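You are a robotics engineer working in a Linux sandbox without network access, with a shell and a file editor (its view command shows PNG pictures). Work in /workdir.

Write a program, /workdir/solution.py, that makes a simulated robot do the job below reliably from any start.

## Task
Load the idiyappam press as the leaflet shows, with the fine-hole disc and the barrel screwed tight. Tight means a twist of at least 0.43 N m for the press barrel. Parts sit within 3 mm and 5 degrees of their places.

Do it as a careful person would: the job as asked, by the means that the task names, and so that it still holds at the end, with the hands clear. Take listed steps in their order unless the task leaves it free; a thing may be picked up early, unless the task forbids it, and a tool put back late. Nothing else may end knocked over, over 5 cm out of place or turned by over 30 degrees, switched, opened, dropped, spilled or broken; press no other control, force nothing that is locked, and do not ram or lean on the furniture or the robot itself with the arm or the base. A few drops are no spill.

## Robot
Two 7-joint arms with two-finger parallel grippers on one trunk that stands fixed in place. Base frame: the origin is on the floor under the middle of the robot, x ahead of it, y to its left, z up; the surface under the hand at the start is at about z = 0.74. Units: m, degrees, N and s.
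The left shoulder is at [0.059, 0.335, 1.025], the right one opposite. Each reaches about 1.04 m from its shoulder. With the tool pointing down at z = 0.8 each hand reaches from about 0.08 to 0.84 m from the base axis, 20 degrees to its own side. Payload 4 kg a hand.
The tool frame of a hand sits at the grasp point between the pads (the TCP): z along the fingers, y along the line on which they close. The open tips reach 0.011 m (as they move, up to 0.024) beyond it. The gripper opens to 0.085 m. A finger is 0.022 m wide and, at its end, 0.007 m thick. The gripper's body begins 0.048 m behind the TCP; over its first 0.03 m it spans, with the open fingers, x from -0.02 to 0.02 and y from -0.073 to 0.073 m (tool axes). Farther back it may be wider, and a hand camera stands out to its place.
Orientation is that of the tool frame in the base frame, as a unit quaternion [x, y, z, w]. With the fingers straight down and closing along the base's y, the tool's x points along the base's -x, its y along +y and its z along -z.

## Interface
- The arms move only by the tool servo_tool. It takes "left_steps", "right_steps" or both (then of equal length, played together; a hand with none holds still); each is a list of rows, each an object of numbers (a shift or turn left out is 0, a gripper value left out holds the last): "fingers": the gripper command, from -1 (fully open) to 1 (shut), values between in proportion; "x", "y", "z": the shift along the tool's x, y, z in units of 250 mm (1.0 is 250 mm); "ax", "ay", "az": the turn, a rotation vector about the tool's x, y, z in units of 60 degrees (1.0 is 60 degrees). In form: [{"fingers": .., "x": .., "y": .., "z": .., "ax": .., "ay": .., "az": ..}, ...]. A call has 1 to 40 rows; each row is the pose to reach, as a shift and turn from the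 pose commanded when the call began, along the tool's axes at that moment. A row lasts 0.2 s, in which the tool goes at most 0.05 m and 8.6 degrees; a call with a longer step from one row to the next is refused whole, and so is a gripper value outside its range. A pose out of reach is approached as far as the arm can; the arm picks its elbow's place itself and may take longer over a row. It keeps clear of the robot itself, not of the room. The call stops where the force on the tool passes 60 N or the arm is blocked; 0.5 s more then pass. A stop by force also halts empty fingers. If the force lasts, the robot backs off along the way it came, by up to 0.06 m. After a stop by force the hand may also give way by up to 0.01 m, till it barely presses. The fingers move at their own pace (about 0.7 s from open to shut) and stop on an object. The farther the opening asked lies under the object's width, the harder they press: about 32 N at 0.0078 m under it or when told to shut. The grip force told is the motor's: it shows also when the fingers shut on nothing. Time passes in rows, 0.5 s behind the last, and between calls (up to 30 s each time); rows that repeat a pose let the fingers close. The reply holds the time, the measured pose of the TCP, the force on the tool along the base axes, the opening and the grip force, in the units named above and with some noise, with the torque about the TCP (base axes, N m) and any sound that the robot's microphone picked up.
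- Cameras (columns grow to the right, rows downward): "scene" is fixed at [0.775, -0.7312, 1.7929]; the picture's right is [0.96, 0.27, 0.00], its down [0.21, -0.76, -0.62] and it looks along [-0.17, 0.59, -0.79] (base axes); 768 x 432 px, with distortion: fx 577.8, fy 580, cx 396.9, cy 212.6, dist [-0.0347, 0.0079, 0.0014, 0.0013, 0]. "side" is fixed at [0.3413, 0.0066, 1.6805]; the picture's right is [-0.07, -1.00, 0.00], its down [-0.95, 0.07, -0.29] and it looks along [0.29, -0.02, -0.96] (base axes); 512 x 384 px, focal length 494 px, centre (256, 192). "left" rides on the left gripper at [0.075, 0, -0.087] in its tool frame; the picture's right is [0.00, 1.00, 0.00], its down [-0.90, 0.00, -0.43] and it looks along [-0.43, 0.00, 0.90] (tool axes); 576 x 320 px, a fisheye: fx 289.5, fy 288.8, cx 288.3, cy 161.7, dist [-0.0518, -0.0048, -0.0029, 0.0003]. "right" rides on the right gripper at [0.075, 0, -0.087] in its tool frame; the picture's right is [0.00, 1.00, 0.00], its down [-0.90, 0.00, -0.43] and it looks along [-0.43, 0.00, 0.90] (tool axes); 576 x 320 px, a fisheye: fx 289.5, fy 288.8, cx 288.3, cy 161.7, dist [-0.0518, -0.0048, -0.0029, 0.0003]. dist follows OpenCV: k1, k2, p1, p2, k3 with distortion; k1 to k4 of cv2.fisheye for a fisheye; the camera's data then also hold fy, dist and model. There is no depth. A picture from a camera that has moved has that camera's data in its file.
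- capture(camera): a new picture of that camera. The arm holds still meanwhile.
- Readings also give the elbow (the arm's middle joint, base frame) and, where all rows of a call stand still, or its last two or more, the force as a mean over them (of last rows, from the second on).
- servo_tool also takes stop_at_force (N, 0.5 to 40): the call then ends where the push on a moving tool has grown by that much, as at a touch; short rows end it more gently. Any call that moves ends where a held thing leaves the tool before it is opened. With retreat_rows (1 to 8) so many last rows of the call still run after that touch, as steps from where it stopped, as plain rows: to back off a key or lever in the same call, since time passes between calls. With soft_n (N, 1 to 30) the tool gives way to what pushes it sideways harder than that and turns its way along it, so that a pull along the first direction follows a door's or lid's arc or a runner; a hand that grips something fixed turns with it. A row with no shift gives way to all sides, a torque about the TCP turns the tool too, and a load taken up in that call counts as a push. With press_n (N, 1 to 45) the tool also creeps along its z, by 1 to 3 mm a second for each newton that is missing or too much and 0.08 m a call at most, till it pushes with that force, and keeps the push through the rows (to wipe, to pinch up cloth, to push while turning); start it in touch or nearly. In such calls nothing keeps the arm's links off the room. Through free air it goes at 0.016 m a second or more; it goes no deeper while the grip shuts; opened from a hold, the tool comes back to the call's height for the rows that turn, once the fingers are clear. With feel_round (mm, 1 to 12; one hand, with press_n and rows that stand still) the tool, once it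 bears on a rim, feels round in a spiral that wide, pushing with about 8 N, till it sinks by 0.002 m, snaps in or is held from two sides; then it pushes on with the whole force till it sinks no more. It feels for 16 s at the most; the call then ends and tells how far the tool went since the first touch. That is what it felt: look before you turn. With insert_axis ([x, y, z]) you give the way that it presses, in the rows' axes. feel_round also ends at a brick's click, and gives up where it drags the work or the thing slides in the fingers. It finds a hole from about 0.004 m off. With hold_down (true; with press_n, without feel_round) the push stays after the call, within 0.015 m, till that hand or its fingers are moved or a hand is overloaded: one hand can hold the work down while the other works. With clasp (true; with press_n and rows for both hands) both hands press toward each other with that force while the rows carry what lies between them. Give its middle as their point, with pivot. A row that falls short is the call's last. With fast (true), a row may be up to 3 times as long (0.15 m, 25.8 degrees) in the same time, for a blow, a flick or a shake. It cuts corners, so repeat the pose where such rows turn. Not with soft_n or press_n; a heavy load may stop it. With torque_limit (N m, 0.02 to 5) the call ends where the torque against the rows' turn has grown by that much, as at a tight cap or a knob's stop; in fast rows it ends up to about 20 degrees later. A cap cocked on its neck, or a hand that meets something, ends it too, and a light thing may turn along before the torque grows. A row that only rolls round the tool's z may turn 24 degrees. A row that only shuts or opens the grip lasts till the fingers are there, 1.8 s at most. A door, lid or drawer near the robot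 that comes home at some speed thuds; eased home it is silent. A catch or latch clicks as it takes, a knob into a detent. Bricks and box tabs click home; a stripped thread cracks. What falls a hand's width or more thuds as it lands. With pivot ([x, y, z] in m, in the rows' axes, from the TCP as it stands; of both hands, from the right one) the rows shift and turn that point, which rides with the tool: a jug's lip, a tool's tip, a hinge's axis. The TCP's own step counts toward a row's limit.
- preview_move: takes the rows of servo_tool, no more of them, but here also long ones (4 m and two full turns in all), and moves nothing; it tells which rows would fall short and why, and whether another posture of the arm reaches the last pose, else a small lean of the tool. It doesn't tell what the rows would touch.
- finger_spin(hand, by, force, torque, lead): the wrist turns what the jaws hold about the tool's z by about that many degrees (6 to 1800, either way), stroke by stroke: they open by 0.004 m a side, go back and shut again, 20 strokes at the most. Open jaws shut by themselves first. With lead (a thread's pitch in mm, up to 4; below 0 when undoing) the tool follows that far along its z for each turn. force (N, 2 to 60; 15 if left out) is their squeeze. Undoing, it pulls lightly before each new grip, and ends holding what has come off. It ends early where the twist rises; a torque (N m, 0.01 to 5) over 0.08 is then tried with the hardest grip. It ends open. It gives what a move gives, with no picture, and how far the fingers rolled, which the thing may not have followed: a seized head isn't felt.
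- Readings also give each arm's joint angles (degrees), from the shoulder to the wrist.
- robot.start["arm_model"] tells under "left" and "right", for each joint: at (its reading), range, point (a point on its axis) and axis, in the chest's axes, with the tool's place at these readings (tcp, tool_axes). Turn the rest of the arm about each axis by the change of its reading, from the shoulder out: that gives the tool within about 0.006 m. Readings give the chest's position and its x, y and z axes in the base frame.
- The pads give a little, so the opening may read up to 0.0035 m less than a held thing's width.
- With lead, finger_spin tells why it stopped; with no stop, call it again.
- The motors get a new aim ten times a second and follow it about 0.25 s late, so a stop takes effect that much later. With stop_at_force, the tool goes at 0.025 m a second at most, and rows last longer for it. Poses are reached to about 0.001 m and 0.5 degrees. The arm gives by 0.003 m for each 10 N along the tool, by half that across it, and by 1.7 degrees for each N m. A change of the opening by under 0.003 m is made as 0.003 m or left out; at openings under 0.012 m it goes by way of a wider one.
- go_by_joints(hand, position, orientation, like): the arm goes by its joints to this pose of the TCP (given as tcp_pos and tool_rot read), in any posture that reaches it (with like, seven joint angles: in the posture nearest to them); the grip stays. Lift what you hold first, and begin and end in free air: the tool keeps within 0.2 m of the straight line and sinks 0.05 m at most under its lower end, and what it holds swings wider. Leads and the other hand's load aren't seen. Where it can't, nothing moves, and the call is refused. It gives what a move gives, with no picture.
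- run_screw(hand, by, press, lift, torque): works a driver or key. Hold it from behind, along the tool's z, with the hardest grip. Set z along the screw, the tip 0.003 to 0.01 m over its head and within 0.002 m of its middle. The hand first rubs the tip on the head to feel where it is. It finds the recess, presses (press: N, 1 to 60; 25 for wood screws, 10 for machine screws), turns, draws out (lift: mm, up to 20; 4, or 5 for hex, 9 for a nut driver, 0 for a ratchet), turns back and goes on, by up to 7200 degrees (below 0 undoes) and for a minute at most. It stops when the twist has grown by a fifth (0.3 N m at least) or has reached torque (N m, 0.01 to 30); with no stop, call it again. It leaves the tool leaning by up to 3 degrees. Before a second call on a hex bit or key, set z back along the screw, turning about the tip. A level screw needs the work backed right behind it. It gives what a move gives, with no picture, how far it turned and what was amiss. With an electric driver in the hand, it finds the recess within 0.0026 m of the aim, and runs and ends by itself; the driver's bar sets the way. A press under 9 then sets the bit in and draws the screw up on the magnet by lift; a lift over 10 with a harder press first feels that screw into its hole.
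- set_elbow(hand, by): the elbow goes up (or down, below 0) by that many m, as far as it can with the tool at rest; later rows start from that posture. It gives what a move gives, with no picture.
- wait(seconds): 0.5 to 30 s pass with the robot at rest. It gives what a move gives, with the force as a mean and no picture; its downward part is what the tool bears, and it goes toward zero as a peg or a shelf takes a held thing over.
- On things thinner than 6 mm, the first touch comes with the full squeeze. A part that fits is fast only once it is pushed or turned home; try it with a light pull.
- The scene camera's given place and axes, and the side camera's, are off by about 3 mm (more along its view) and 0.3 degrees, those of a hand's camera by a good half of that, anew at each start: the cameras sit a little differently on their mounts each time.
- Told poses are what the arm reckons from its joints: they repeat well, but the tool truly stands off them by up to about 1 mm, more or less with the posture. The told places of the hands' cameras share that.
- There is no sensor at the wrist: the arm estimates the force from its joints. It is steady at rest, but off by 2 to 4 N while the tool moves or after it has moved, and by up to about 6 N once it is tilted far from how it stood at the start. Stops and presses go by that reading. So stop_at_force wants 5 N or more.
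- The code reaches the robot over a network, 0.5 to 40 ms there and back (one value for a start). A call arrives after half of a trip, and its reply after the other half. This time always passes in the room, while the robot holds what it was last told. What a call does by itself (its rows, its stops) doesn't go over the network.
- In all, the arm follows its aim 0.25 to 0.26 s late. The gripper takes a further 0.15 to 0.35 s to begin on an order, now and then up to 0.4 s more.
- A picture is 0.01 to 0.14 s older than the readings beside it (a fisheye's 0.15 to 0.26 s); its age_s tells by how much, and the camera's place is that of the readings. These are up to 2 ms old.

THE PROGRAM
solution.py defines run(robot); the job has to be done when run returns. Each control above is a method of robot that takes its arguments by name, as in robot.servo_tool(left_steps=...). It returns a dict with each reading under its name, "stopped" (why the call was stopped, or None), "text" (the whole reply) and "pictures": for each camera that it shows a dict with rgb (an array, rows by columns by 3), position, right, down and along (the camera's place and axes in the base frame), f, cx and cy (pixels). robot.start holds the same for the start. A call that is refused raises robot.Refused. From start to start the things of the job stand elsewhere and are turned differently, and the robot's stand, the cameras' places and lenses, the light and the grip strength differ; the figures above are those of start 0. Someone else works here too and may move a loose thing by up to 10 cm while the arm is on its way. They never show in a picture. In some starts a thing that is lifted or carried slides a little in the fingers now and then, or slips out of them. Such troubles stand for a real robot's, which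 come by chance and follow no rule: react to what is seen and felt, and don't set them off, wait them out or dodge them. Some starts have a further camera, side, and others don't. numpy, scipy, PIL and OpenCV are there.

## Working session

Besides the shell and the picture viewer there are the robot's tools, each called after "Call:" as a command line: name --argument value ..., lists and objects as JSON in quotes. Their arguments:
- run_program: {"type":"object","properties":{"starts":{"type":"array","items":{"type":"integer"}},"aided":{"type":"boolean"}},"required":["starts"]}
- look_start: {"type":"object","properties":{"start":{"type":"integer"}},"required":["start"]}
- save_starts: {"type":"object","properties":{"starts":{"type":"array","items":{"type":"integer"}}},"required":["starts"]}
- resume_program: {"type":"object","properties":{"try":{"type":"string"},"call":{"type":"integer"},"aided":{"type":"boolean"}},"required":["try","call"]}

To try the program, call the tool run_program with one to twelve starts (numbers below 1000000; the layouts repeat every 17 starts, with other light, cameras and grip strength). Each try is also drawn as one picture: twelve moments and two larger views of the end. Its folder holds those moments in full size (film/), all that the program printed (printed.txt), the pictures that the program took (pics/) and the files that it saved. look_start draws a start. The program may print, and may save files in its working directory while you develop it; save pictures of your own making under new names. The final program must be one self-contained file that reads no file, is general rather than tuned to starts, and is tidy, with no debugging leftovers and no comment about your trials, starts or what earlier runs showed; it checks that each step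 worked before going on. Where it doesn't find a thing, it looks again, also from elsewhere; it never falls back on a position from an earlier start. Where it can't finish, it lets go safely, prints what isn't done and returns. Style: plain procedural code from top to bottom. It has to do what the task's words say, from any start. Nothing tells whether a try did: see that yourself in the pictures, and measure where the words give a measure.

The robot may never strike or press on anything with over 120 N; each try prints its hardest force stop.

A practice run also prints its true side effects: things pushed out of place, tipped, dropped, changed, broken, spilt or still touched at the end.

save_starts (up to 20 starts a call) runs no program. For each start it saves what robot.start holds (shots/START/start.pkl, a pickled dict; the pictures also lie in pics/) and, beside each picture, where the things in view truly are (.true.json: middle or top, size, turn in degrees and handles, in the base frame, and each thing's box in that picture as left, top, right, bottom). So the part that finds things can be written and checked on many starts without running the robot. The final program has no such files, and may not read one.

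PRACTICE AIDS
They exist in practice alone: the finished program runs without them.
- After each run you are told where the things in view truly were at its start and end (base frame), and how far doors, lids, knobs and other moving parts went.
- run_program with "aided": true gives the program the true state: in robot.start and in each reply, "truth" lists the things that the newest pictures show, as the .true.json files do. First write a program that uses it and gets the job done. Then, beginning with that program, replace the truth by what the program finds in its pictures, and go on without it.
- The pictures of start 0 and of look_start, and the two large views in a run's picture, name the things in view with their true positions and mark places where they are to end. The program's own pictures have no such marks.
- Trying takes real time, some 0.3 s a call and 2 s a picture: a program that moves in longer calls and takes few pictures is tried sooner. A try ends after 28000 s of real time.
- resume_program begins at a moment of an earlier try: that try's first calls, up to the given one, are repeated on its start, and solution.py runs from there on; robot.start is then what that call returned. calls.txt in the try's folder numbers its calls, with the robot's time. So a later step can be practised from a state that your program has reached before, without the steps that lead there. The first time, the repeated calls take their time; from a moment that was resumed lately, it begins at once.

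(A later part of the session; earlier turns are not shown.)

Call:
resume_program --try "runs/003_start0" --call 66 --aided true

```text
start 0: the program ran to its end; ended at 76 s after 15 calls; force stops 0; side effects: none; picture: runs/011_start0/film.png
truly, at the start (base frame, m): press ring middle [0.661, 0.002, 0.751], turned -84.0 degrees; fine-hole disc middle [0.603, 0.219, 0.757], turned -95.0 degrees; dough roll middle [0.621, -0.192, 0.77], turned -91.0 degrees; press plunger middle [0.72, -0.233, 0.795], turned -91.0 degrees; press barrel middle [0.707, 0.21, 0.791], turned -95.0 degrees; star disc middle [0.609, 0.289, 0.757], turned -95.0 degrees; slot disc middle [0.597, 0.149, 0.757], turned -95.0 degrees; blue tray middle [0.657, 0.214, 0.748], turned -95.0 degrees; green tray middle [0.675, -0.232, 0.745], turned -91.0 degrees
truly, at the end (base frame, m): press ring middle [0.499, 0.026, 0.751], turned -99.0 degrees; fine-hole disc middle [0.498, 0.027, 0.745], turned -96.0 degrees; dough roll middle [0.621, -0.192, 0.77], turned -91.0 degrees; press plunger middle [0.72, -0.233, 0.795], turned -91.0 degrees; press barrel middle [0.707, 0.21, 0.791], turned -95.0 degrees; slot disc middle [0.597, 0.149, 0.757], turned -95.0 degrees; blue tray middle [0.657, 0.214, 0.748], turned -95.0 degrees; star disc middle [0.609, 0.289, 0.757], turned -95.0 degrees; green tray middle [0.675, -0.232, 0.745], turned -91.0 degrees; leaflet middle [0.918, -0.028, 0.873], turned -91.0 degrees
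.751], 'size': [0.059, 0.059, 0.022], 'yaw': -99.0, 'tilt': 0, 'foot_top_z': [0.74, 0.762]}
   TRUTH {'name': 'fine-hole disc', 'centre': [0.499, 0.026, 0.782], 'size': [0.049, 0.049, 0.002], 'yaw': -95.0, 'tilt': 1, 'foot_top_z': [0.78, 0.784]}
go   [0.4991 0.0243 0.79  ] left [0.4988 0.0242 0.7891] [-0.1  0.  85.4] stop None F [0.2, 0.6, -0.2] M [-0.13, -0.06, 0.13] gap 0.0488 15.4 j7 57.8 t 64.6
  fine left [0.4988 0.0243 0.7912] [-0.1  0.  84.9] stop None F [0.3, 0.3, -0.7] M [-0.14, -0.1, -0.06] gap 0.0488 15.3 j7 58.2 t 65.6
  fine left [0.4989 0.024  0.7895] [ 0.   0.1 84.9] stop None F [0.6, 0.4, -0.5] M [-0.09, -0.04, -0.03] gap 0.0488 15.6 j7 58.2 t 66.5
  fine left [0.4989 0.024  0.7896] [ 0.   0.1 84.9] stop None F [0.5, 0.4, -0.5] M [-0.09, -0.03, -0.03] gap 0.0488 15.4 j7 58.2 t 67.4
go   [0.4991 0.0243 0.78  ] left [0.4997 0.0245 0.7834] [ 0.   0.1 84.9] stop stopped in row 10 (left hand): the force on the tool changed by as much as was asked; the commanded pose now lies on the row's line, as far along as the tool got F [0.7, 0.8, 2.3] M [-0.16, -0.09, 0.24] gap 0.0488 15.7 j7 58.2 t 69.9
     ["stopped in row 10 (left hand): the force on the tool changed by as much as was asked; the commanded pose now lies on the row's line, as far along as the tool got"]
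   TRUTH {'name': 'press ring', 'centre': [0.499, 0.026, 0.751], 'size': [0.059, 0.059, 0.022], 'yaw': -99.0, 'tilt': 0, 'foot_top_z': [0.74, 0.762]}
   TRUTH {'name': 'fine-hole disc', 'centre': [0.499, 0.025, 0.765], 'size': [0.049, 0.049, 0.002], 'yaw': -95.0, 'tilt': 1, 'foot_top_z': [0.763, 0.767]}
grip 0.0560 left [0.4997 0.0245 0.7834] [ 0.   0.1 84.9] stop None F [0.6, 0.9, 2.0] M [-0.16, -0.09, 0.23] gap 0.0556 0.0 j7 58.2 t 72.5
   TRUTH {'name': 'press ring', 'centre': [0.499, 0.026, 0.751], 'size': [0.059, 0.059, 0.022], 'yaw': -99.0, 'tilt': 0, 'foot_top_z': [0.74, 0.762]}
   TRUTH {'name': 'fine-hole disc', 'centre': [0.498, 0.027, 0.745], 'size': [0.049, 0.049, 0.002], 'yaw': -96.0, 'tilt': 0, 'foot_top_z': [0.744, 0.746]}
go   [0.4991 0.0243 0.81  ] left [0.4987 0.0248 0.8103] [-0.1  0.  84.9] stop None F [2.5, 0.0, -2.3] M [-0.02, 0.18, -0.03] gap 0.0556 0.1 j7 58.1 t 74.5
   TRUTH {'name': 'press ring', 'centre': [0.499, 0.026, 0.751], 'size': [0.059, 0.059, 0.022], 'yaw': -99.0, 'tilt': 0, 'foot_top_z': [0.74, 0.762]}
   TRUTH {'name': 'fine-hole disc', 'centre': [0.498, 0.027, 0.745], 'size': [0.049, 0.049, 0.002], 'yaw': -96.0, 'tilt': 0, 'foot_top_z': [0.744, 0.746]}
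```

```bash
cd /workdir && sed -i 's/0.0016, 0, 0/0.0, 0.0018, 0/' solution.py
```

```text
(no output)
```

Call:
resume_program --try "runs/003_start0" --call 66 --aided true

```text
start 0: the program ran to its end; ended at 75 s after 15 calls; force stops 0; side effects: none; picture: runs/012_start0/film.png
truly, at the start (base frame, m): press ring middle [0.661, 0.002, 0.751], turned -84.0 degrees; fine-hole disc middle [0.603, 0.219, 0.757], turned -95.0 degrees; dough roll middle [0.621, -0.192, 0.77], turned -91.0 degrees; press plunger middle [0.72, -0.233, 0.795], turned -91.0 degrees; press barrel middle [0.707, 0.21, 0.791], turned -95.0 degrees; star disc middle [0.609, 0.289, 0.757], turned -95.0 degrees; slot disc middle [0.597, 0.149, 0.757], turned -95.0 degrees; blue tray middle [0.657, 0.214, 0.748], turned -95.0 degrees; green tray middle [0.675, -0.232, 0.745], turned -91.0 degrees
truly, at the end (base frame, m): press ring middle [0.499, 0.026, 0.751], turned -99.0 degrees; fine-hole disc middle [0.499, 0.027, 0.745], turned -95.0 degrees; dough roll middle [0.621, -0.192, 0.77], turned -91.0 degrees; press plunger middle [0.72, -0.233, 0.795], turned -91.0 degrees; press barrel middle [0.707, 0.21, 0.791], turned -95.0 degrees; slot disc middle [0.597, 0.149, 0.757], turned -95.0 degrees; blue tray middle [0.657, 0.214, 0.748], turned -95.0 degrees; star disc middle [0.609, 0.289, 0.757], turned -95.0 degrees; green tray middle [0.675, -0.232, 0.745], turned -91.0 degrees; leaflet middle [0.918, -0.028, 0.873], turned -91.0 degrees
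26, 0.751], 'size': [0.059, 0.059, 0.022], 'yaw': -99.0, 'tilt': 0, 'foot_top_z': [0.74, 0.762]}
   TRUTH {'name': 'fine-hole disc', 'centre': [0.499, 0.026, 0.782], 'size': [0.049, 0.049, 0.002], 'yaw': -95.0, 'tilt': 1, 'foot_top_z': [0.78, 0.784]}
go   [0.4974 0.0261 0.79  ] left [0.497  0.0255 0.7896] [-0.1  0.1 85.4] stop None F [0.5, 0.4, -0.6] M [-0.04, -0.03, 0.16] gap 0.0488 14.8 j7 57.8 t 64.6
  fine left [0.498  0.0258 0.7903] [-0.1  0.1 84.9] stop None F [-0.9, -0.2, -1.7] M [-0.02, -0.24, 0.05] gap 0.0488 14.5 j7 58.3 t 65.6
  fine left [0.4968 0.0265 0.7904] [-0.1  0.1 84.9] stop None F [0.6, -0.1, -0.9] M [0.06, -0.08, 0.08] gap 0.0488 15.0 j7 58.2 t 66.5
  fine left [0.4976 0.0259 0.7895] [-0.1  0.1 84.9] stop None F [2.2, -0.4, 0.4] M [-0.01, 0.22, -0.1] gap 0.0488 15.5 j7 58.2 t 67.4
go   [0.4974 0.0261 0.78  ] left [0.4973 0.0261 0.7831] [-0.1  0.  84.9] stop stopped in row 10 (left hand): the force on the tool changed by as much as was asked; the commanded pose now lies on the row's line, as far along as the tool got F [0.0, -0.5, 2.1] M [0.0, -0.16, 0.2] gap 0.0488 15.1 j7 58.1 t 70.0
     ["stopped in row 10 (left hand): the force on the tool changed by as much as was asked; the commanded pose now lies on the row's line, as far along as the tool got"]
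   TRUTH {'name': 'press ring', 'centre': [0.499, 0.026, 0.751], 'size': [0.059, 0.059, 0.022], 'yaw': -99.0, 'tilt': 0, 'foot_top_z': [0.74, 0.762]}
   TRUTH {'name': 'fine-hole disc', 'centre': [0.497, 0.027, 0.765], 'size': [0.049, 0.049, 0.002], 'yaw': -95.0, 'tilt': 1, 'foot_top_z': [0.763, 0.767]}
grip 0.0560 left [0.4975 0.0259 0.7831] [ 0.4 -0.3 84.9] stop None F [1.0, -0.9, 1.5] M [0.1, 0.08, 0.15] gap 0.0556 0.2 j7 57.8 t 72.4
   TRUTH {'name': 'press ring', 'centre': [0.499, 0.026, 0.751], 'size': [0.059, 0.059, 0.022], 'yaw': -99.0, 'tilt': 0, 'foot_top_z': [0.74, 0.762]}
   TRUTH {'name': 'fine-hole disc', 'centre': [0.499, 0.027, 0.745], 'size': [0.049, 0.049, 0.002], 'yaw': -95.0, 'tilt': 0, 'foot_top_z': [0.744, 0.746]}
go   [0.4974 0.0261 0.81  ] left [0.4972 0.0266 0.8105] [-0.1  0.  84.9] stop None F [1.3, 1.4, -1.6] M [-0.26, 0.09, -0.02] gap 0.0556 0.0 j7 58.1 t 74.4
   TRUTH {'name': 'press ring', 'centre': [0.499, 0.026, 0.751], 'size': [0.059, 0.059, 0.022], 'yaw': -99.0, 'tilt': 0, 'foot_top_z': [0.74, 0.762]}
   TRUTH {'name': 'fine-hole disc', 'centre': [0.499, 0.027, 0.745], 'size': [0.049, 0.049, 0.002], 'yaw': -95.0, 'tilt': 0, 'foot_top_z': [0.744, 0.746]}
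```

```bash
cd /workdir; ls; ls dev runs; cat dev/base.py; cat dev/cam.py; cat dev/last.sh; cat dev/mont.py
```

```text
dev
pics
runs
shots
solution.py
start0
v
dev:
base.py
cam.py
g1.py
g2.py
last.sh
mont.py

runs:
002_start0
003_start0
004_start0
005_start0
006_start0
007_start0
008_start0
009_start0
010_start1
011_start0
012_start0
import numpy as np
import cv2
from scipy.spatial.transform import Rotation as Rot

DOWN = np.diag([-1.0, 1.0, -1.0])
S = {}
np.set_printoptions(suppress=True, linewidth=200)

def rz(d): return Rot.from_euler('z', d, degrees=True).as_matrix()
def ry(d): return Rot.from_euler('y', d, degrees=True).as_matrix()
def rx(d): return Rot.from_euler('x', d, degrees=True).as_matrix()

def note(r):
    S['r'] = r
    if r.get('truth'):
        for t in (r['truth']['things'] if isinstance(r['truth'], dict) else r['truth']):
            S.setdefault('truth', {})[t['name']] = t
    return r

def pose(hand):
    r = S['r']
    return np.array(r[hand + '_tcp_pos'], float), Rot.from_quat(r[hand + '_tool_rot']).as_matrix()

def rows_to(hand, p, R=None, fingers=None, step=0.04, turn=8.0):
    p0, R0 = pose(hand)
    R = R0 if R is None else R
    d = R0.T @ (np.array(p) - p0)
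    w = Rot.from_matrix(R0.T @ R).as_rotvec(degrees=True)
    n = int(max(1, np.ceil(np.linalg.norm(d) / step), np.ceil(np.linalg.norm(w) / turn)))
    rows = []
    for i in range(1, n + 1):
        a = i / n
        row = dict(zip('xyz', map(float, d * a / 0.25)))
        row.update(zip(('ax', 'ay', 'az'), map(float, w * a / 60)))
        if fingers is not None:
            row['fingers'] = float(fingers)
        rows.append(row)
    return rows

def move(hand, p, R=None, fingers=None, step=0.04, turn=8.0, **kw):
    rows = rows_to(hand, p, R, fingers, step, turn)
    r = note(S['robot'].servo_tool(**{hand + '_steps': rows[:40]}, **kw))
    q, Q = pose(hand)
    print('move', hand, np.round(p, 4), '->', np.round(q, 4), r['stopped'], r[hand + '_contact_force'], r[hand+'_finger_gap'], r[hand + '_joint angles'], r['clock'])
    return r

def snap(cam):
    r = S['robot'].capture(camera=cam)
    if cam + '_tcp_pos' in r: note(r)
    return r['pictures'][cam]

def cam_pose(target, dist, yaw, tilt):
    """Tool pose whose camera looks at target from dist; tilt: tool's lean from vertical."""
    R = rz(yaw) @ ry(-tilt) @ DOWN
    along = R @ np.array([-0.432, 0, 0.902])
    c = np.array(target) - dist * along
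    return c - R @ np.array([0.075, 0, -0.087]), R

def show(tag, hand, r=None):
    r = r or S['r']
    q, Q = pose(hand)
    w = Rot.from_matrix(Q @ DOWN.T).as_rotvec(degrees=True)
    print(tag, hand, np.round(q, 4), np.round(w, 1), 'stop', r['stopped'], 'F', r[hand + '_contact_force'], 'M', r[hand + '_moment'], 'gap', r[hand + '_finger_gap'], r[hand + '_grip_force'], 'j7', r[hand + '_joint angles'][6], 't', r['clock'])
    extra = [l for l in r['text'].split('\n') if not l.startswith(('clock', 'left_', 'right_', 'chest', 'left joints', 'right joints'))]
    if extra: print('    ', extra)

def servo(hand, rows, **kw):
    return note(S['robot'].servo_tool(**{hand + '_steps': rows}, **kw))

def go(hand, p, R=None, fingers=None, step=0.04, turn=8.0, fine=0, **kw):
    rows = rows_to(hand, p, R, fingers, step, turn)
    R = pose(hand)[1] if R is None else R
    while len(rows) > 38:
        servo(hand, rows[:38], **kw)
        rows = rows_to(hand, p, R, fingers, step, turn)
    r = servo(hand, rows + rows[-1:], **kw)
    show('go   ' + str(np.round(p, 4)), hand)
    for i in range(fine):
        if np.linalg.norm(pose(hand)[0] - p) < 0.0002: break
        rows = rows_to(hand, p, R)
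        r = servo(hand, rows * 2)
        show('  fine', hand)
    return r

def cmd(gap): return float(np.clip(1 - 2 * gap / 0.085, -1, 1))

def grip(hand, gap):
    r = servo(hand, [{'fingers': cmd(gap)}] * 3)
    show('grip %.4f' % gap, hand)
    return r

def look(cam, *names):
    note(S['robot'].wait(seconds=0.5))
    r = S['robot'].capture(camera=cam)
    for t in r.get('truth', []):
        S['truth'][t['name']] = t
        if t['name'] in names: print('   TRUTH', t)
    return r['pictures'][cam]

def tp(name): return np.array(S['truth'][name]['centre'])
def tip(gap): return 0.011 + np.sqrt(0.057 ** 2 - (gap / 2 - 0.0055) ** 2) - 0.0434
import json, cv2, numpy as np
def load(path):
    d=json.load(open(path[:-4]+'.json'))
    for k in ('position','right','down','along'): d[k]=np.array(d[k])
    d['rgb']=cv2.imread(path)[:,:,::-1].copy()
    return d
def project(c,P):
    P=np.asarray(P,float)-c['position']
    x,y,z=P@c['right'],P@c['down'],P@c['along']
    m=c.get('model')
    if m=='fisheye':
        r=np.hypot(x,y)+1e-12; th=np.arctan2(r,z); k=c['dist']; t2=th*th
        s=th*(1+t2*(k[0]+t2*(k[1]+t2*(k[2]+t2*k[3]))))/r
        u,v=x*s,y*s
    else:
        u,v=x/z,y/z
        if m:
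            k1,k2,p1,p2,k3=c['dist']; r2=u*u+v*v; g=1+r2*(k1+r2*(k2+r2*k3))
            u,v=u*g+2*p1*u*v+p2*(r2+2*u*u), v*g+p1*(r2+2*v*v)+2*p2*u*v
    return np.stack([c['f']*u+c['cx'],c.get('fy',c['f'])*v+c['cy']],-1)
def circ(c,r,z,n=120):
    a=np.linspace(0,2*np.pi,n,endpoint=False)
    return np.stack([c[0]+r*np.cos(a),c[1]+r*np.sin(a),np.full(n,z)],-1)
def zoom(c,centre,half,curves,sc=6,rot=True):
    u=project(c,centre); x0,y0=int(u[0]-half),int(u[1]-half)
    M=np.array([[sc,0,-x0*sc+sc/2-.5],[0,sc,-y0*sc+sc/2-.5]],float)
    im=cv2.warpAffine(c['rgb'][:,:,::-1].copy(),M,(2*half*sc,2*half*sc),flags=cv2.INTER_CUBIC)
    for i,P in enumerate(curves):
        q=project(c,P)*sc+M[:,2]
        col=[(0,0,255),(255,0,255),(255,255,0),(0,255,0),(255,255,255),(0,255,255)][i%6]
        for p in q: cv2.circle(im,(int(round(p[0])),int(round(p[1]))),1,col,-1)
    return im[::-1,::-1].copy() if rot else im
def rays(c,uv):
    uv=np.asarray(uv,float)
    u=(uv[...,0]-c['cx'])/c['f']; v=(uv[...,1]-c['cy'])/c.get('fy',c['f'])
    m=c.get('model')
    if m=='fisheye':
        rd=np.hypot(u,v)+1e-12; th=rd.copy(); k=c['dist']
        for _ in range(12):
            t2=th*th; th=rd/(1+t2*(k[0]+t2*(k[1]+t2*(k[2]+t2*k[3]))))
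        x,y,z=u/rd*np.sin(th),v/rd*np.sin(th),np.cos(th)
    else:
        x,y=u.copy(),v.copy()
        if m:
            k1,k2,p1,p2,k3=c['dist']
            for _ in range(8):
                r2=x*x+y*y; g=1+r2*(k1+r2*(k2+r2*k3))
                x,y=(u-2*p1*x*y-p2*(r2+2*x*x))/g,(v-p1*(r2+2*y*y)-2*p2*x*y)/g
        z=np.ones_like(x)
    return x[...,None]*c['right']+y[...,None]*c['down']+z[...,None]*c['along']
def onplane(c,uv,z):
    d=rays(c,uv); return c['position']+d*((z-c['position'][2])/d[...,2])[...,None]
def ortho(c,z,x0=0.1,x1=1.0,y0=-0.6,y1=0.6,res=0.003):
    X,Y=np.meshgrid(np.arange(x1,x0,-res),np.arange(y1,y0,-res),indexing='ij')
    uv=project(c,np.stack([X,Y,np.full_like(X,z)],-1)).astype(np.float32)
    return cv2.remap(c['rgb'],uv[...,0],uv[...,1],cv2.INTER_LINEAR)
#!/bin/bash
R=$(ls -d /workdir/runs/* | tail -1); echo $R
sed -e "s/'size': [^]]*], //" -e "s/; the commanded pose now lies on the row's line, as far along as the tool got//" -e "s/the force on the tool changed by as much as was asked/FORCE/" $R/printed.txt | grep -v '^     \["stopped' | cut -c1-${1:-260}
ls $R/pics | grep png | tr '\n' ' '; tail -1 $R/calls.txt
import sys, cv2, numpy as np, os
def mont(files, out, cols=2, scale=1.5, rot=True, crop=None):
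    ims=[]
    for f in files:
        im=cv2.imread(f) if isinstance(f,str) else f
        if crop: im=im[crop[1]:crop[3],crop[0]:crop[2]]
        if rot: im=im[::-1,::-1]
        im=cv2.resize(im,None,fx=scale,fy=scale,interpolation=cv2.INTER_CUBIC)
        if isinstance(f,str): cv2.putText(im,os.path.basename(f),(5,18),0,0.6,(0,0,255),2)
        ims.append(im)
    h=max(i.shape[0] for i in ims); w=max(i.shape[1] for i in ims)
    ims=[cv2.copyMakeBorder(i,0,h-i.shape[0],0,w-i.shape[1],0) for i in ims]
    while len(ims)%cols: ims.append(np.zeros_like(ims[0]))
    cv2.imwrite(out,np.vstack([np.hstack(ims[i:i+cols]) for i in range(0,len(ims),cols)]))
if __name__=='__main__':
    mont(sys.argv[4:],sys.argv[1],int(sys.argv[2]),float(sys.argv[3]))
```

```bash
cd /workdir; cat solution.py; ls shots/0 shots/0/pics; cat shots/0/pics/*left*.true.json | head -80
```

```text
import numpy as np
import cv2
from scipy.spatial.transform import Rotation as Rot

DOWN = np.diag([-1.0, 1.0, -1.0])
S = {}
np.set_printoptions(suppress=True, linewidth=200)

def rz(d): return Rot.from_euler('z', d, degrees=True).as_matrix()
def ry(d): return Rot.from_euler('y', d, degrees=True).as_matrix()
def rx(d): return Rot.from_euler('x', d, degrees=True).as_matrix()

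def note(r):
    S['r'] = r
    if r.get('truth'):
        for t in (r['truth']['things'] if isinstance(r['truth'], dict) else r['truth']):
            S.setdefault('truth', {})[t['name']] = t
    return r

def pose(hand):
    r = S['r']
    return np.array(r[hand + '_tcp_pos'], float), Rot.from_quat(r[hand + '_tool_rot']).as_matrix()

def rows_to(hand, p, R=None, fingers=None, step=0.04, turn=8.0):
    p0, R0 = pose(hand)
    R = R0 if R is None else R
    d = R0.T @ (np.array(p) - p0)
    w = Rot.from_matrix(R0.T @ R).as_rotvec(degrees=True)
    n = int(max(1, np.ceil(np.linalg.norm(d) / step), np.ceil(np.linalg.norm(w) / turn)))
    rows = []
    for i in range(1, n + 1):
        a = i / n
        row = dict(zip('xyz', map(float, d * a / 0.25)))
        row.update(zip(('ax', 'ay', 'az'), map(float, w * a / 60)))
        if fingers is not None:
            row['fingers'] = float(fingers)
        rows.append(row)
    return rows

def move(hand, p, R=None, fingers=None, step=0.04, turn=8.0, **kw):
    rows = rows_to(hand, p, R, fingers, step, turn)
    r = note(S['robot'].servo_tool(**{hand + '_steps': rows[:40]}, **kw))
    q, Q = pose(hand)
    print('move', hand, np.round(p, 4), '->', np.round(q, 4), r['stopped'], r[hand + '_contact_force'], r[hand+'_finger_gap'], r[hand + '_joint angles'], r['clock'])
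    return r

def snap(cam):
    r = S['robot'].capture(camera=cam)
    if cam + '_tcp_pos' in r: note(r)
    return r['pictures'][cam]

def cam_pose(target, dist, yaw, tilt):
    """Tool pose whose camera looks at target from dist; tilt: tool's lean from vertical."""
    R = rz(yaw) @ ry(-tilt) @ DOWN
    along = R @ np.array([-0.432, 0, 0.902])
    c = np.array(target) - dist * along
    return c - R @ np.array([0.075, 0, -0.087]), R

def show(tag, hand, r=None):
    r = r or S['r']
    q, Q = pose(hand)
    w = Rot.from_matrix(Q @ DOWN.T).as_rotvec(degrees=True)
    print(tag, hand, np.round(q, 4), np.round(w, 1), 'stop', r['stopped'], 'F', r[hand + '_contact_force'], 'M', r[hand + '_moment'], 'gap', r[hand + '_finger_gap'], r[hand + '_grip_force'], 'j7', r[hand + '_joint angles'][6], 't', r['clock'])
    extra = [l for l in r['text'].split('\n') if not l.startswith(('clock', 'left_', 'right_', 'chest', 'left joints', 'right joints'))]
    if extra: print('    ', extra)

def servo(hand, rows, **kw):
    return note(S['robot'].servo_tool(**{hand + '_steps': rows}, **kw))

def go(hand, p, R=None, fingers=None, step=0.04, turn=8.0, fine=0, **kw):
    rows = rows_to(hand, p, R, fingers, step, turn)
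    R = pose(hand)[1] if R is None else R
    while len(rows) > 38:
        servo(hand, rows[:38], **kw)
        rows = rows_to(hand, p, R, fingers, step, turn)
    r = servo(hand, rows + rows[-1:], **kw)
    show('go   ' + str(np.round(p, 4)), hand)
    for i in range(fine):
        if np.linalg.norm(pose(hand)[0] - p) < 0.0002: break
        rows = rows_to(hand, p, R)
        r = servo(hand, rows * 2)
        show('  fine', hand)
    return r

def cmd(gap): return float(np.clip(1 - 2 * gap / 0.085, -1, 1))

def grip(hand, gap):
    r = servo(hand, [{'fingers': cmd(gap)}] * 3)
    show('grip %.4f' % gap, hand)
    return r

def look(cam, *names):
    note(S['robot'].wait(seconds=0.5))
    r = S['robot'].capture(camera=cam)
    for t in r.get('truth', []):
        S['truth'][t['name']] = t
        if t['name'] in names: print('   TRUTH', t)
    return r['pictures'][cam]

def tp(name): return np.array(S['truth'][name]['centre'])
def tip(gap): return 0.011 + np.sqrt(0.057 ** 2 - (gap / 2 - 0.0055) ** 2) - 0.0434

def run(robot):
    S['robot'] = robot
    note(robot.start)
    h = 'left'
    look(h, 'fine-hole disc', 'press ring')
    p, R = pose(h)
    t = np.array([0.4992, 0.0259, 0.79]) + R @ np.array([0.0, 0.0018, 0])
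    go(h, t, R, fine=3)
    go(h, t - [0, 0, 0.01], R, stop_at_force=5, step=0.001)
    look(h, 'fine-hole disc', 'press ring')
    grip(h, 0.056)
    look(h, 'fine-hole disc', 'press ring')
    go(h, t + [0, 0, 0.02], R)
    look(h, 'fine-hole disc', 'press ring')
shots/0:
pics
start.pkl

shots/0/pics:
000_left.json
000_left.png
000_left.true.json
000_right.json
000_right.png
000_right.true.json
000_scene.json
000_scene.png
000_scene.true.json
000_side.json
000_side.png
000_side.true.json
{"time_s": 0.0, "things": [{"name": "press ring", "centre": [0.661, 0.002, 0.751], "size": [0.059, 0.059, 0.022], "yaw": -84.0, "tilt": 0, "foot_top_z": [0.74, 0.762], "box": [133, 175, 165, 210]}, {"name": "fine-hole disc", "centre": [0.603, 0.219, 0.757], "size": [0.049, 0.049, 0.002], "yaw": -95.0, "tilt": 0, "foot_top_z": [0.756, 0.758], "box": [248, 152, 280, 180]}, {"name": "dough roll", "centre": [0.621, -0.192, 0.77], "size": [0.038, 0.038, 0.052], "yaw": -91.0, "tilt": 0, "foot_top_z": [0.744, 0.796], "box": [55, 163, 79, 190]}, {"name": "press plunger", "centre": [0.72, -0.233, 0.795], "size": [0.145, 0.042, 0.102], "yaw": -91.0, "tilt": 0, "foot_top_z": [0.744, 0.846], "box": [35, 195, 86, 248]}, {"name": "press barrel", "centre": [0.707, 0.21, 0.791], "size": [0.149, 0.05, 0.095], "yaw": -95.0, "tilt": 0, "foot_top_z": [0.744, 0.839], "box": [209, 203, 306, 264]}, {"name": "star disc", "centre": [0.609, 0.289, 0.757], "size": [0.049, 0.049, 0.002], "yaw": -95.0, "tilt": 0, "foot_top_z": [0.756, 0.758], "box": [294, 155, 324, 184]}, {"name": "slot disc", "centre": [0.597, 0.149, 0.757], "size": [0.049, 0.049, 0.002], "yaw": -95.0, "tilt": 0, "foot_top_z": [0.756, 0.758], "box": [204, 148, 235, 177]}, {"name": "blue tray", "centre": [0.657, 0.214, 0.748], "size": [0.24, 0.22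, 0.016], "yaw": -95.0, "tilt": 0, "foot_top_z": [0.74, 0.756], "box": [190, 125, 343, 246]}, {"name": "green tray", "centre": [0.675, -0.232, 0.745], "size": [0.22, 0.22, 0.011], "yaw": -91.0, "tilt": 0, "foot_top_z": [0.74, 0.751], "box": [31, 143, 116, 238]}]}
```

```bash
cd /workdir; ls start0/pics v | head -80; cat runs/012_start0/printed.txt | cut -c1-250 | tail -30; cat runs/009_start0/printed.txt | cut -c1-250 | head -60
```

```text
start0/pics:
000_left.json
000_left.png
000_right.json
000_right.png
000_scene.json
000_scene.png
000_side.json
000_side.png

v:
a.png
b.png
c.png
scene.png
side.png
   TRUTH {'name': 'press ring', 'centre': [0.499, 0.026, 0.751], 'size': [0.059, 0.059, 0.022], 'yaw': -99.0, 'tilt': 0, 'foot_top_z': [0.74, 0.762]}
   TRUTH {'name': 'fine-hole disc', 'centre': [0.499, 0.026, 0.782], 'size': [0.049, 0.049, 0.002], 'yaw': -95.0, 'tilt': 1, 'foot_top_z': [0.78, 0.784]}
go   [0.4974 0.0261 0.79  ] left [0.497  0.0255 0.7896] [-0.1  0.1 85.4] stop None F [0.5, 0.4, -0.6] M [-0.04, -0.03, 0.16] gap 0.0488 14.8 j7 57.8 t 64.6
  fine left [0.498  0.0258 0.7903] [-0.1  0.1 84.9] stop None F [-0.9, -0.2, -1.7] M [-0.02, -0.24, 0.05] gap 0.0488 14.5 j7 58.3 t 65.6
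  fine left [0.4968 0.0265 0.7904] [-0.1  0.1 84.9] stop None F [0.6, -0.1, -0.9] M [0.06, -0.08, 0.08] gap 0.0488 15.0 j7 58.2 t 66.5
  fine left [0.4976 0.0259 0.7895] [-0.1  0.1 84.9] stop None F [2.2, -0.4, 0.4] M [-0.01, 0.22, -0.1] gap 0.0488 15.5 j7 58.2 t 67.4
go   [0.4974 0.0261 0.78  ] left [0.4973 0.0261 0.7831] [-0.1  0.  84.9] stop stopped in row 10 (left hand): the force on the tool changed by as much as was asked; the commanded pose now lies on the row's line, as far along as the tool got F [0.0, -0
     ["stopped in row 10 (left hand): the force on the tool changed by as much as was asked; the commanded pose now lies on the row's line, as far along as the tool got"]
   TRUTH {'name': 'press ring', 'centre': [0.499, 0.026, 0.751], 'size': [0.059, 0.059, 0.022], 'yaw': -99.0, 'tilt': 0, 'foot_top_z': [0.74, 0.762]}
   TRUTH {'name': 'fine-hole disc', 'centre': [0.497, 0.027, 0.765], 'size': [0.049, 0.049, 0.002], 'yaw': -95.0, 'tilt': 1, 'foot_top_z': [0.763, 0.767]}
grip 0.0560 left [0.4975 0.0259 0.7831] [ 0.4 -0.3 84.9] stop None F [1.0, -0.9, 1.5] M [0.1, 0.08, 0.15] gap 0.0556 0.2 j7 57.8 t 72.4
   TRUTH {'name': 'press ring', 'centre': [0.499, 0.026, 0.751], 'size': [0.059, 0.059, 0.022], 'yaw': -99.0, 'tilt': 0, 'foot_top_z': [0.74, 0.762]}
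   TRUTH {'name': 'fine-hole disc', 'centre': [0.499, 0.027, 0.745], 'size': [0.049, 0.049, 0.002], 'yaw': -95.0, 'tilt': 0, 'foot_top_z': [0.744, 0.746]}
go   [0.4974 0.0261 0.81  ] left [0.4972 0.0266 0.8105] [-0.1  0.  84.9] stop None F [1.3, 1.4, -1.6] M [-0.26, 0.09, -0.02] gap 0.0556 0.0 j7 58.1 t 74.4
   TRUTH {'name': 'press ring', 'centre': [0.499, 0.026, 0.751], 'size': [0.059, 0.059, 0.022], 'yaw': -99.0, 'tilt': 0, 'foot_top_z': [0.74, 0.762]}
   TRUTH {'name': 'fine-hole disc', 'centre': [0.499, 0.027, 0.745], 'size': [0.049, 0.049, 0.002], 'yaw': -95.0, 'tilt': 0, 'foot_top_z': [0.744, 0.746]}
turn left [0.5025 0.0246 0.8302] [  0.    0.  178.6] stop None F [-0.2, -0.1, -2.5] M [-0.13, -0.09, 0.28] gap 0.05 31.9 j7 1.8 t 312.4
turn left [0.5029 0.0245 0.8304] [  0.5  -0.4 176.1] stop None F [3.3, -0.9, -0.1] M [0.21, 0.42, 0.42] gap 0.05 31.3 j7 3.7 t 313.4
     [('ring', [0.502, 0.025, 0.751], 49.0), ('barrel', [0.502, 0.025, 0.794], -136.0)] [-0.24, 0.02, -1.01] [-3.6, 1.5, 0.4] 0.0576
turn left [0.5035 0.025  0.8308] [  0.7  -0.2 172.8] stop None F [2.2, -2.1, -0.1] M [0.32, 0.29, 0.42] gap 0.0496 30.7 j7 6.6 t 314.3
     [('ring', [0.502, 0.025, 0.751], 49.0), ('barrel', [0.501, 0.025, 0.794], -136.0)] [-0.26, -0.38, -0.91] [-4.7, 1.7, 0.7] 0.0576
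turn left [0.5035 0.0248 0.8307] [  0.7  -0.2 170.9] stop None F [4.5, -3.8, 0.8] M [0.53, 0.41, 0.99] gap 0.0496 30.6 j7 8.2 t 315.3
     [('ring', [0.501, 0.024, 0.751], 48.0), ('barrel', [0.501, 0.025, 0.794], -137.0)] [-0.52, -0.33, -1.36] [-5.8, 2.7, 1.0] 0.0576
turn left [0.5035 0.0247 0.8304] [  1.   -0.2 168.4] stop None F [5.6, -6.1, 0.5] M [0.59, 0.46, 1.23] gap 0.0496 30.1 j7 10.1 t 316.3
     [('ring', [0.501, 0.024, 0.751], 46.0), ('barrel', [0.501, 0.025, 0.794], -138.0)] [-0.5, -0.8, -1.67] [-7.8, 3.6, 1.3] 0.058
turn left [0.5039 0.025  0.8303] [  1.3  -0.7 165.7] stop None F [4.9, -4.4, -1.6] M [0.63, 0.48, 1.47] gap 0.0496 30.5 j7 12.3 t 317.2
     [('ring', [0.501, 0.025, 0.751], 44.0), ('barrel', [0.501, 0.025, 0.794], -141.0)] [-0.73, -0.94, -2.01] [-9.8, 4.4, 0.5] 0.0588
turn left [0.5045 0.0249 0.8308] [  1.3  -0.3 163.1] stop None F [8.7, -6.3, -0.4] M [0.58, 0.74, 1.48] gap 0.0496 30.0 j7 15.2 t 318.2
     [('ring', [0.501, 0.026, 0.751], 42.0), ('barrel', [0.502, 0.025, 0.794], -143.0)] [-0.88, -1.36, -2.01] [-10.1, 6.4, 1.3] 0.0592
turn left [0.5056 0.0245 0.8312] [  1.5  -0.5 160.5] stop None F [9.3, -5.1, -0.5] M [0.35, 0.99, 1.63] gap 0.0496 29.8 j7 17.2 t 319.2
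     [('ring', [0.501, 0.026, 0.752], 40.0), ('barrel', [0.503, 0.025, 0.795], -145.0)] [-0.79, -1.61, -2.05] [-9.7, 7.9, 1.3] 0.06
turn left [0.5059 0.0241 0.8315] [  1.4  -0.6 157.3] stop None F [9.8, -7.2, -2.4] M [0.66, 0.72, 1.54] gap 0.0492 30.0 j7 19.8 t 320.1
     [('ring', [0.501, 0.027, 0.752], 37.0), ('barrel', [0.503, 0.025, 0.795], -148.0)] [-1.17, -1.81, -2.1] [-11.0, 8.2, 1.7] 0.0604
turn left [0.5067 0.0237 0.8318] [  1.7  -0.9 154.2] stop None F [11.0, -7.0, -2.5] M [0.54, 1.02, 1.69] gap 0.0492 29.3 j7 22.1 t 321.1
     [('ring', [0.501, 0.028, 0.753], 34.0), ('barrel', [0.503, 0.026, 0.796], -151.0)] [-1.21, -2.3, -2.18] [-10.7, 7.8, 3.7] 0.0608
turn left [0.5069 0.0237 0.8322] [  1.9  -1.3 151.5] stop None F [11.9, -9.5, 1.1] M [0.99, 0.91, 1.74] gap 0.0492 29.8 j7 24.3 t 322.1
     [('ring', [0.499, 0.029, 0.754], 32.0), ('barrel', [0.503, 0.026, 0.797], -153.0)] [-1.54, -2.29, -2.38] [-12.4, 8.2, 4.4] 0.0612
turn left [0.5073 0.0234 0.8325] [  1.7  -1.7 148.5] stop None F [11.5, -9.8, 0.5] M [1.26, 0.64, 1.66] gap 0.0492 29.5 j7 26.4 t 323.0
     [('ring', [0.499, 0.031, 0.755], 29.0), ('barrel', [0.503, 0.027, 0.797], -156.0)] [-1.76, -2.21, -2.27] [-12.4, 9.5, 4.2] 0.0616
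turn left [0.5072 0.0229 0.8327] [  1.5  -1.8 146.2] stop None F [11.9, -9.5, 0.6] M [1.08, 0.73, 1.96] gap 0.0492 29.8 j7 28.2 t 324.0
     [('ring', [0.497, 0.032, 0.756], 27.0), ('barrel', [0.502, 0.027, 0.798], -158.0)] [-2.04, -2.27, -2.22] [-11.8, 9.2, 7.8] 0.0616
turn left [0.5082 0.0219 0.8326] [  1.7  -1.8 143. ] stop None F [14.7, -12.0, -2.0] M [1.2, 0.89, 2.06] gap 0.0492 30.2 j7 30.7 t 325.0
     [('ring', [0.495, 0.034, 0.757], 25.0), ('barrel', [0.502, 0.027, 0.799], -160.0)] [-2.18, -2.44, -2.42] [-12.5, 9.8, 9.8] 0.0616
turn left [0.5079 0.0214 0.8328] [  1.9  -1.8 140.2] stop None F [14.9, -12.8, 0.6] M [1.34, 0.95, 2.23] gap 0.0492 29.8 j7 33.1 t 325.9
     [('ring', [0.494, 0.035, 0.758], 22.0), ('barrel', [0.502, 0.027, 0.799], -163.0)] [-2.22, -2.33, -2.66] [-12.4, 10.7, 11.4] 0.0616
```

View /workdir/start0/pics/000_scene.png

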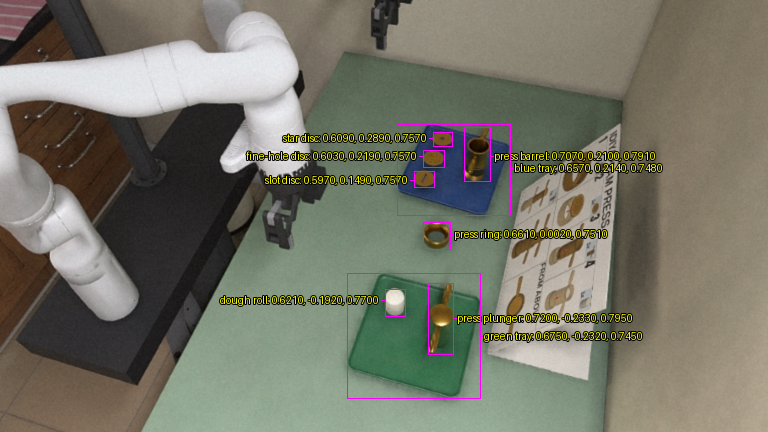

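```bash
cd /workdir; for d in runs/*; do echo $d $(ls $d/pics | grep -c png) $(tail -1 $d/calls.txt | cut -c1-80); done; ls runs/002_start0/pics | grep png; cat runs/002_start0/calls.txt | cut -c1-120 | head -40; nproc
```

```text
runs/002_start0 23 66 62.1 s capture
runs/003_start0 21 75 72.8 s capture
runs/004_start0 15 123 122.3 s capture
runs/005_start0 13 189 226.5 s capture
runs/006_start0 19 239 280.2 s capture
runs/007_start0 7 218 275.3 s capture
runs/008_start0 34 275 310.3 s capture
runs/009_start0 17 308 328.1 s capture
runs/010_start1 4 90 93.1 s wait
runs/011_start0 5 81 75.6 s capture
runs/012_start0 5 81 75.4 s capture
000_left.png
000_right.png
000_scene.png
000_side.png
003_left.png
006_left.png
008_left.png
010_left.png
012_left.png
014_left.png
019_left.png
024_left.png
028_left.png
033_left.png
038_left.png
043_left.png
047_left.png
052_left.png
057_left.png
063_right.png
067_right.png
072_right.png
076_right.png
1 1.4 s servo_tool
2 4.7 s servo_tool
3 4.7 s capture
4 5.7 s servo_tool
5 5.7 s capture
6 6.6 s servo_tool
7 6.7 s capture
8 8.0 s servo_tool
9 8.0 s capture
10 9.0 s servo_tool
11 9.0 s capture
12 10.7 s servo_tool
13 10.7 s capture
14 11.4 s servo_tool
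15 12.7 s servo_tool
16 13.6 s servo_tool
17 13.6 s capture
18 14.4 s servo_tool
19 15.9 s servo_tool
20 17.2 s servo_tool
21 17.3 s capture
22 18.7 s servo_tool
23 20.5 s servo_tool
24 21.6 s servo_tool
25 21.6 s capture
26 22.8 s servo_tool
27 25.4 s servo_tool
28 26.5 s servo_tool
29 26.5 s capture
30 28.1 s servo_tool
31 29.5 s servo_tool
32 30.6 s servo_tool
33 30.7 s capture
34 31.8 s servo_tool
35 33.7 s servo_tool
36 34.9 s servo_tool
37 34.9 s capture
38 36.2 s servo_tool
39 37.3 s servo_tool
40 38.4 s servo_tool
2
```

```bash
cd /workdir; P=runs/002_start0/pics; python3 dev/mont.py v/a.png 3 1.0 $P/003_left.png $P/006_left.png $P/008_left.png $P/010_left.png $P/012_left.png $P/014_left.png $P/019_left.png $P/024_left.png $P/028_left.png $P/033_left.png $P/038_left.png $P/043_left.png $P/047_left.png $P/052_left.png $P/057_left.png $P/063_right.png $P/067_right.png $P/072_right.png
```

```text
(no output)
```

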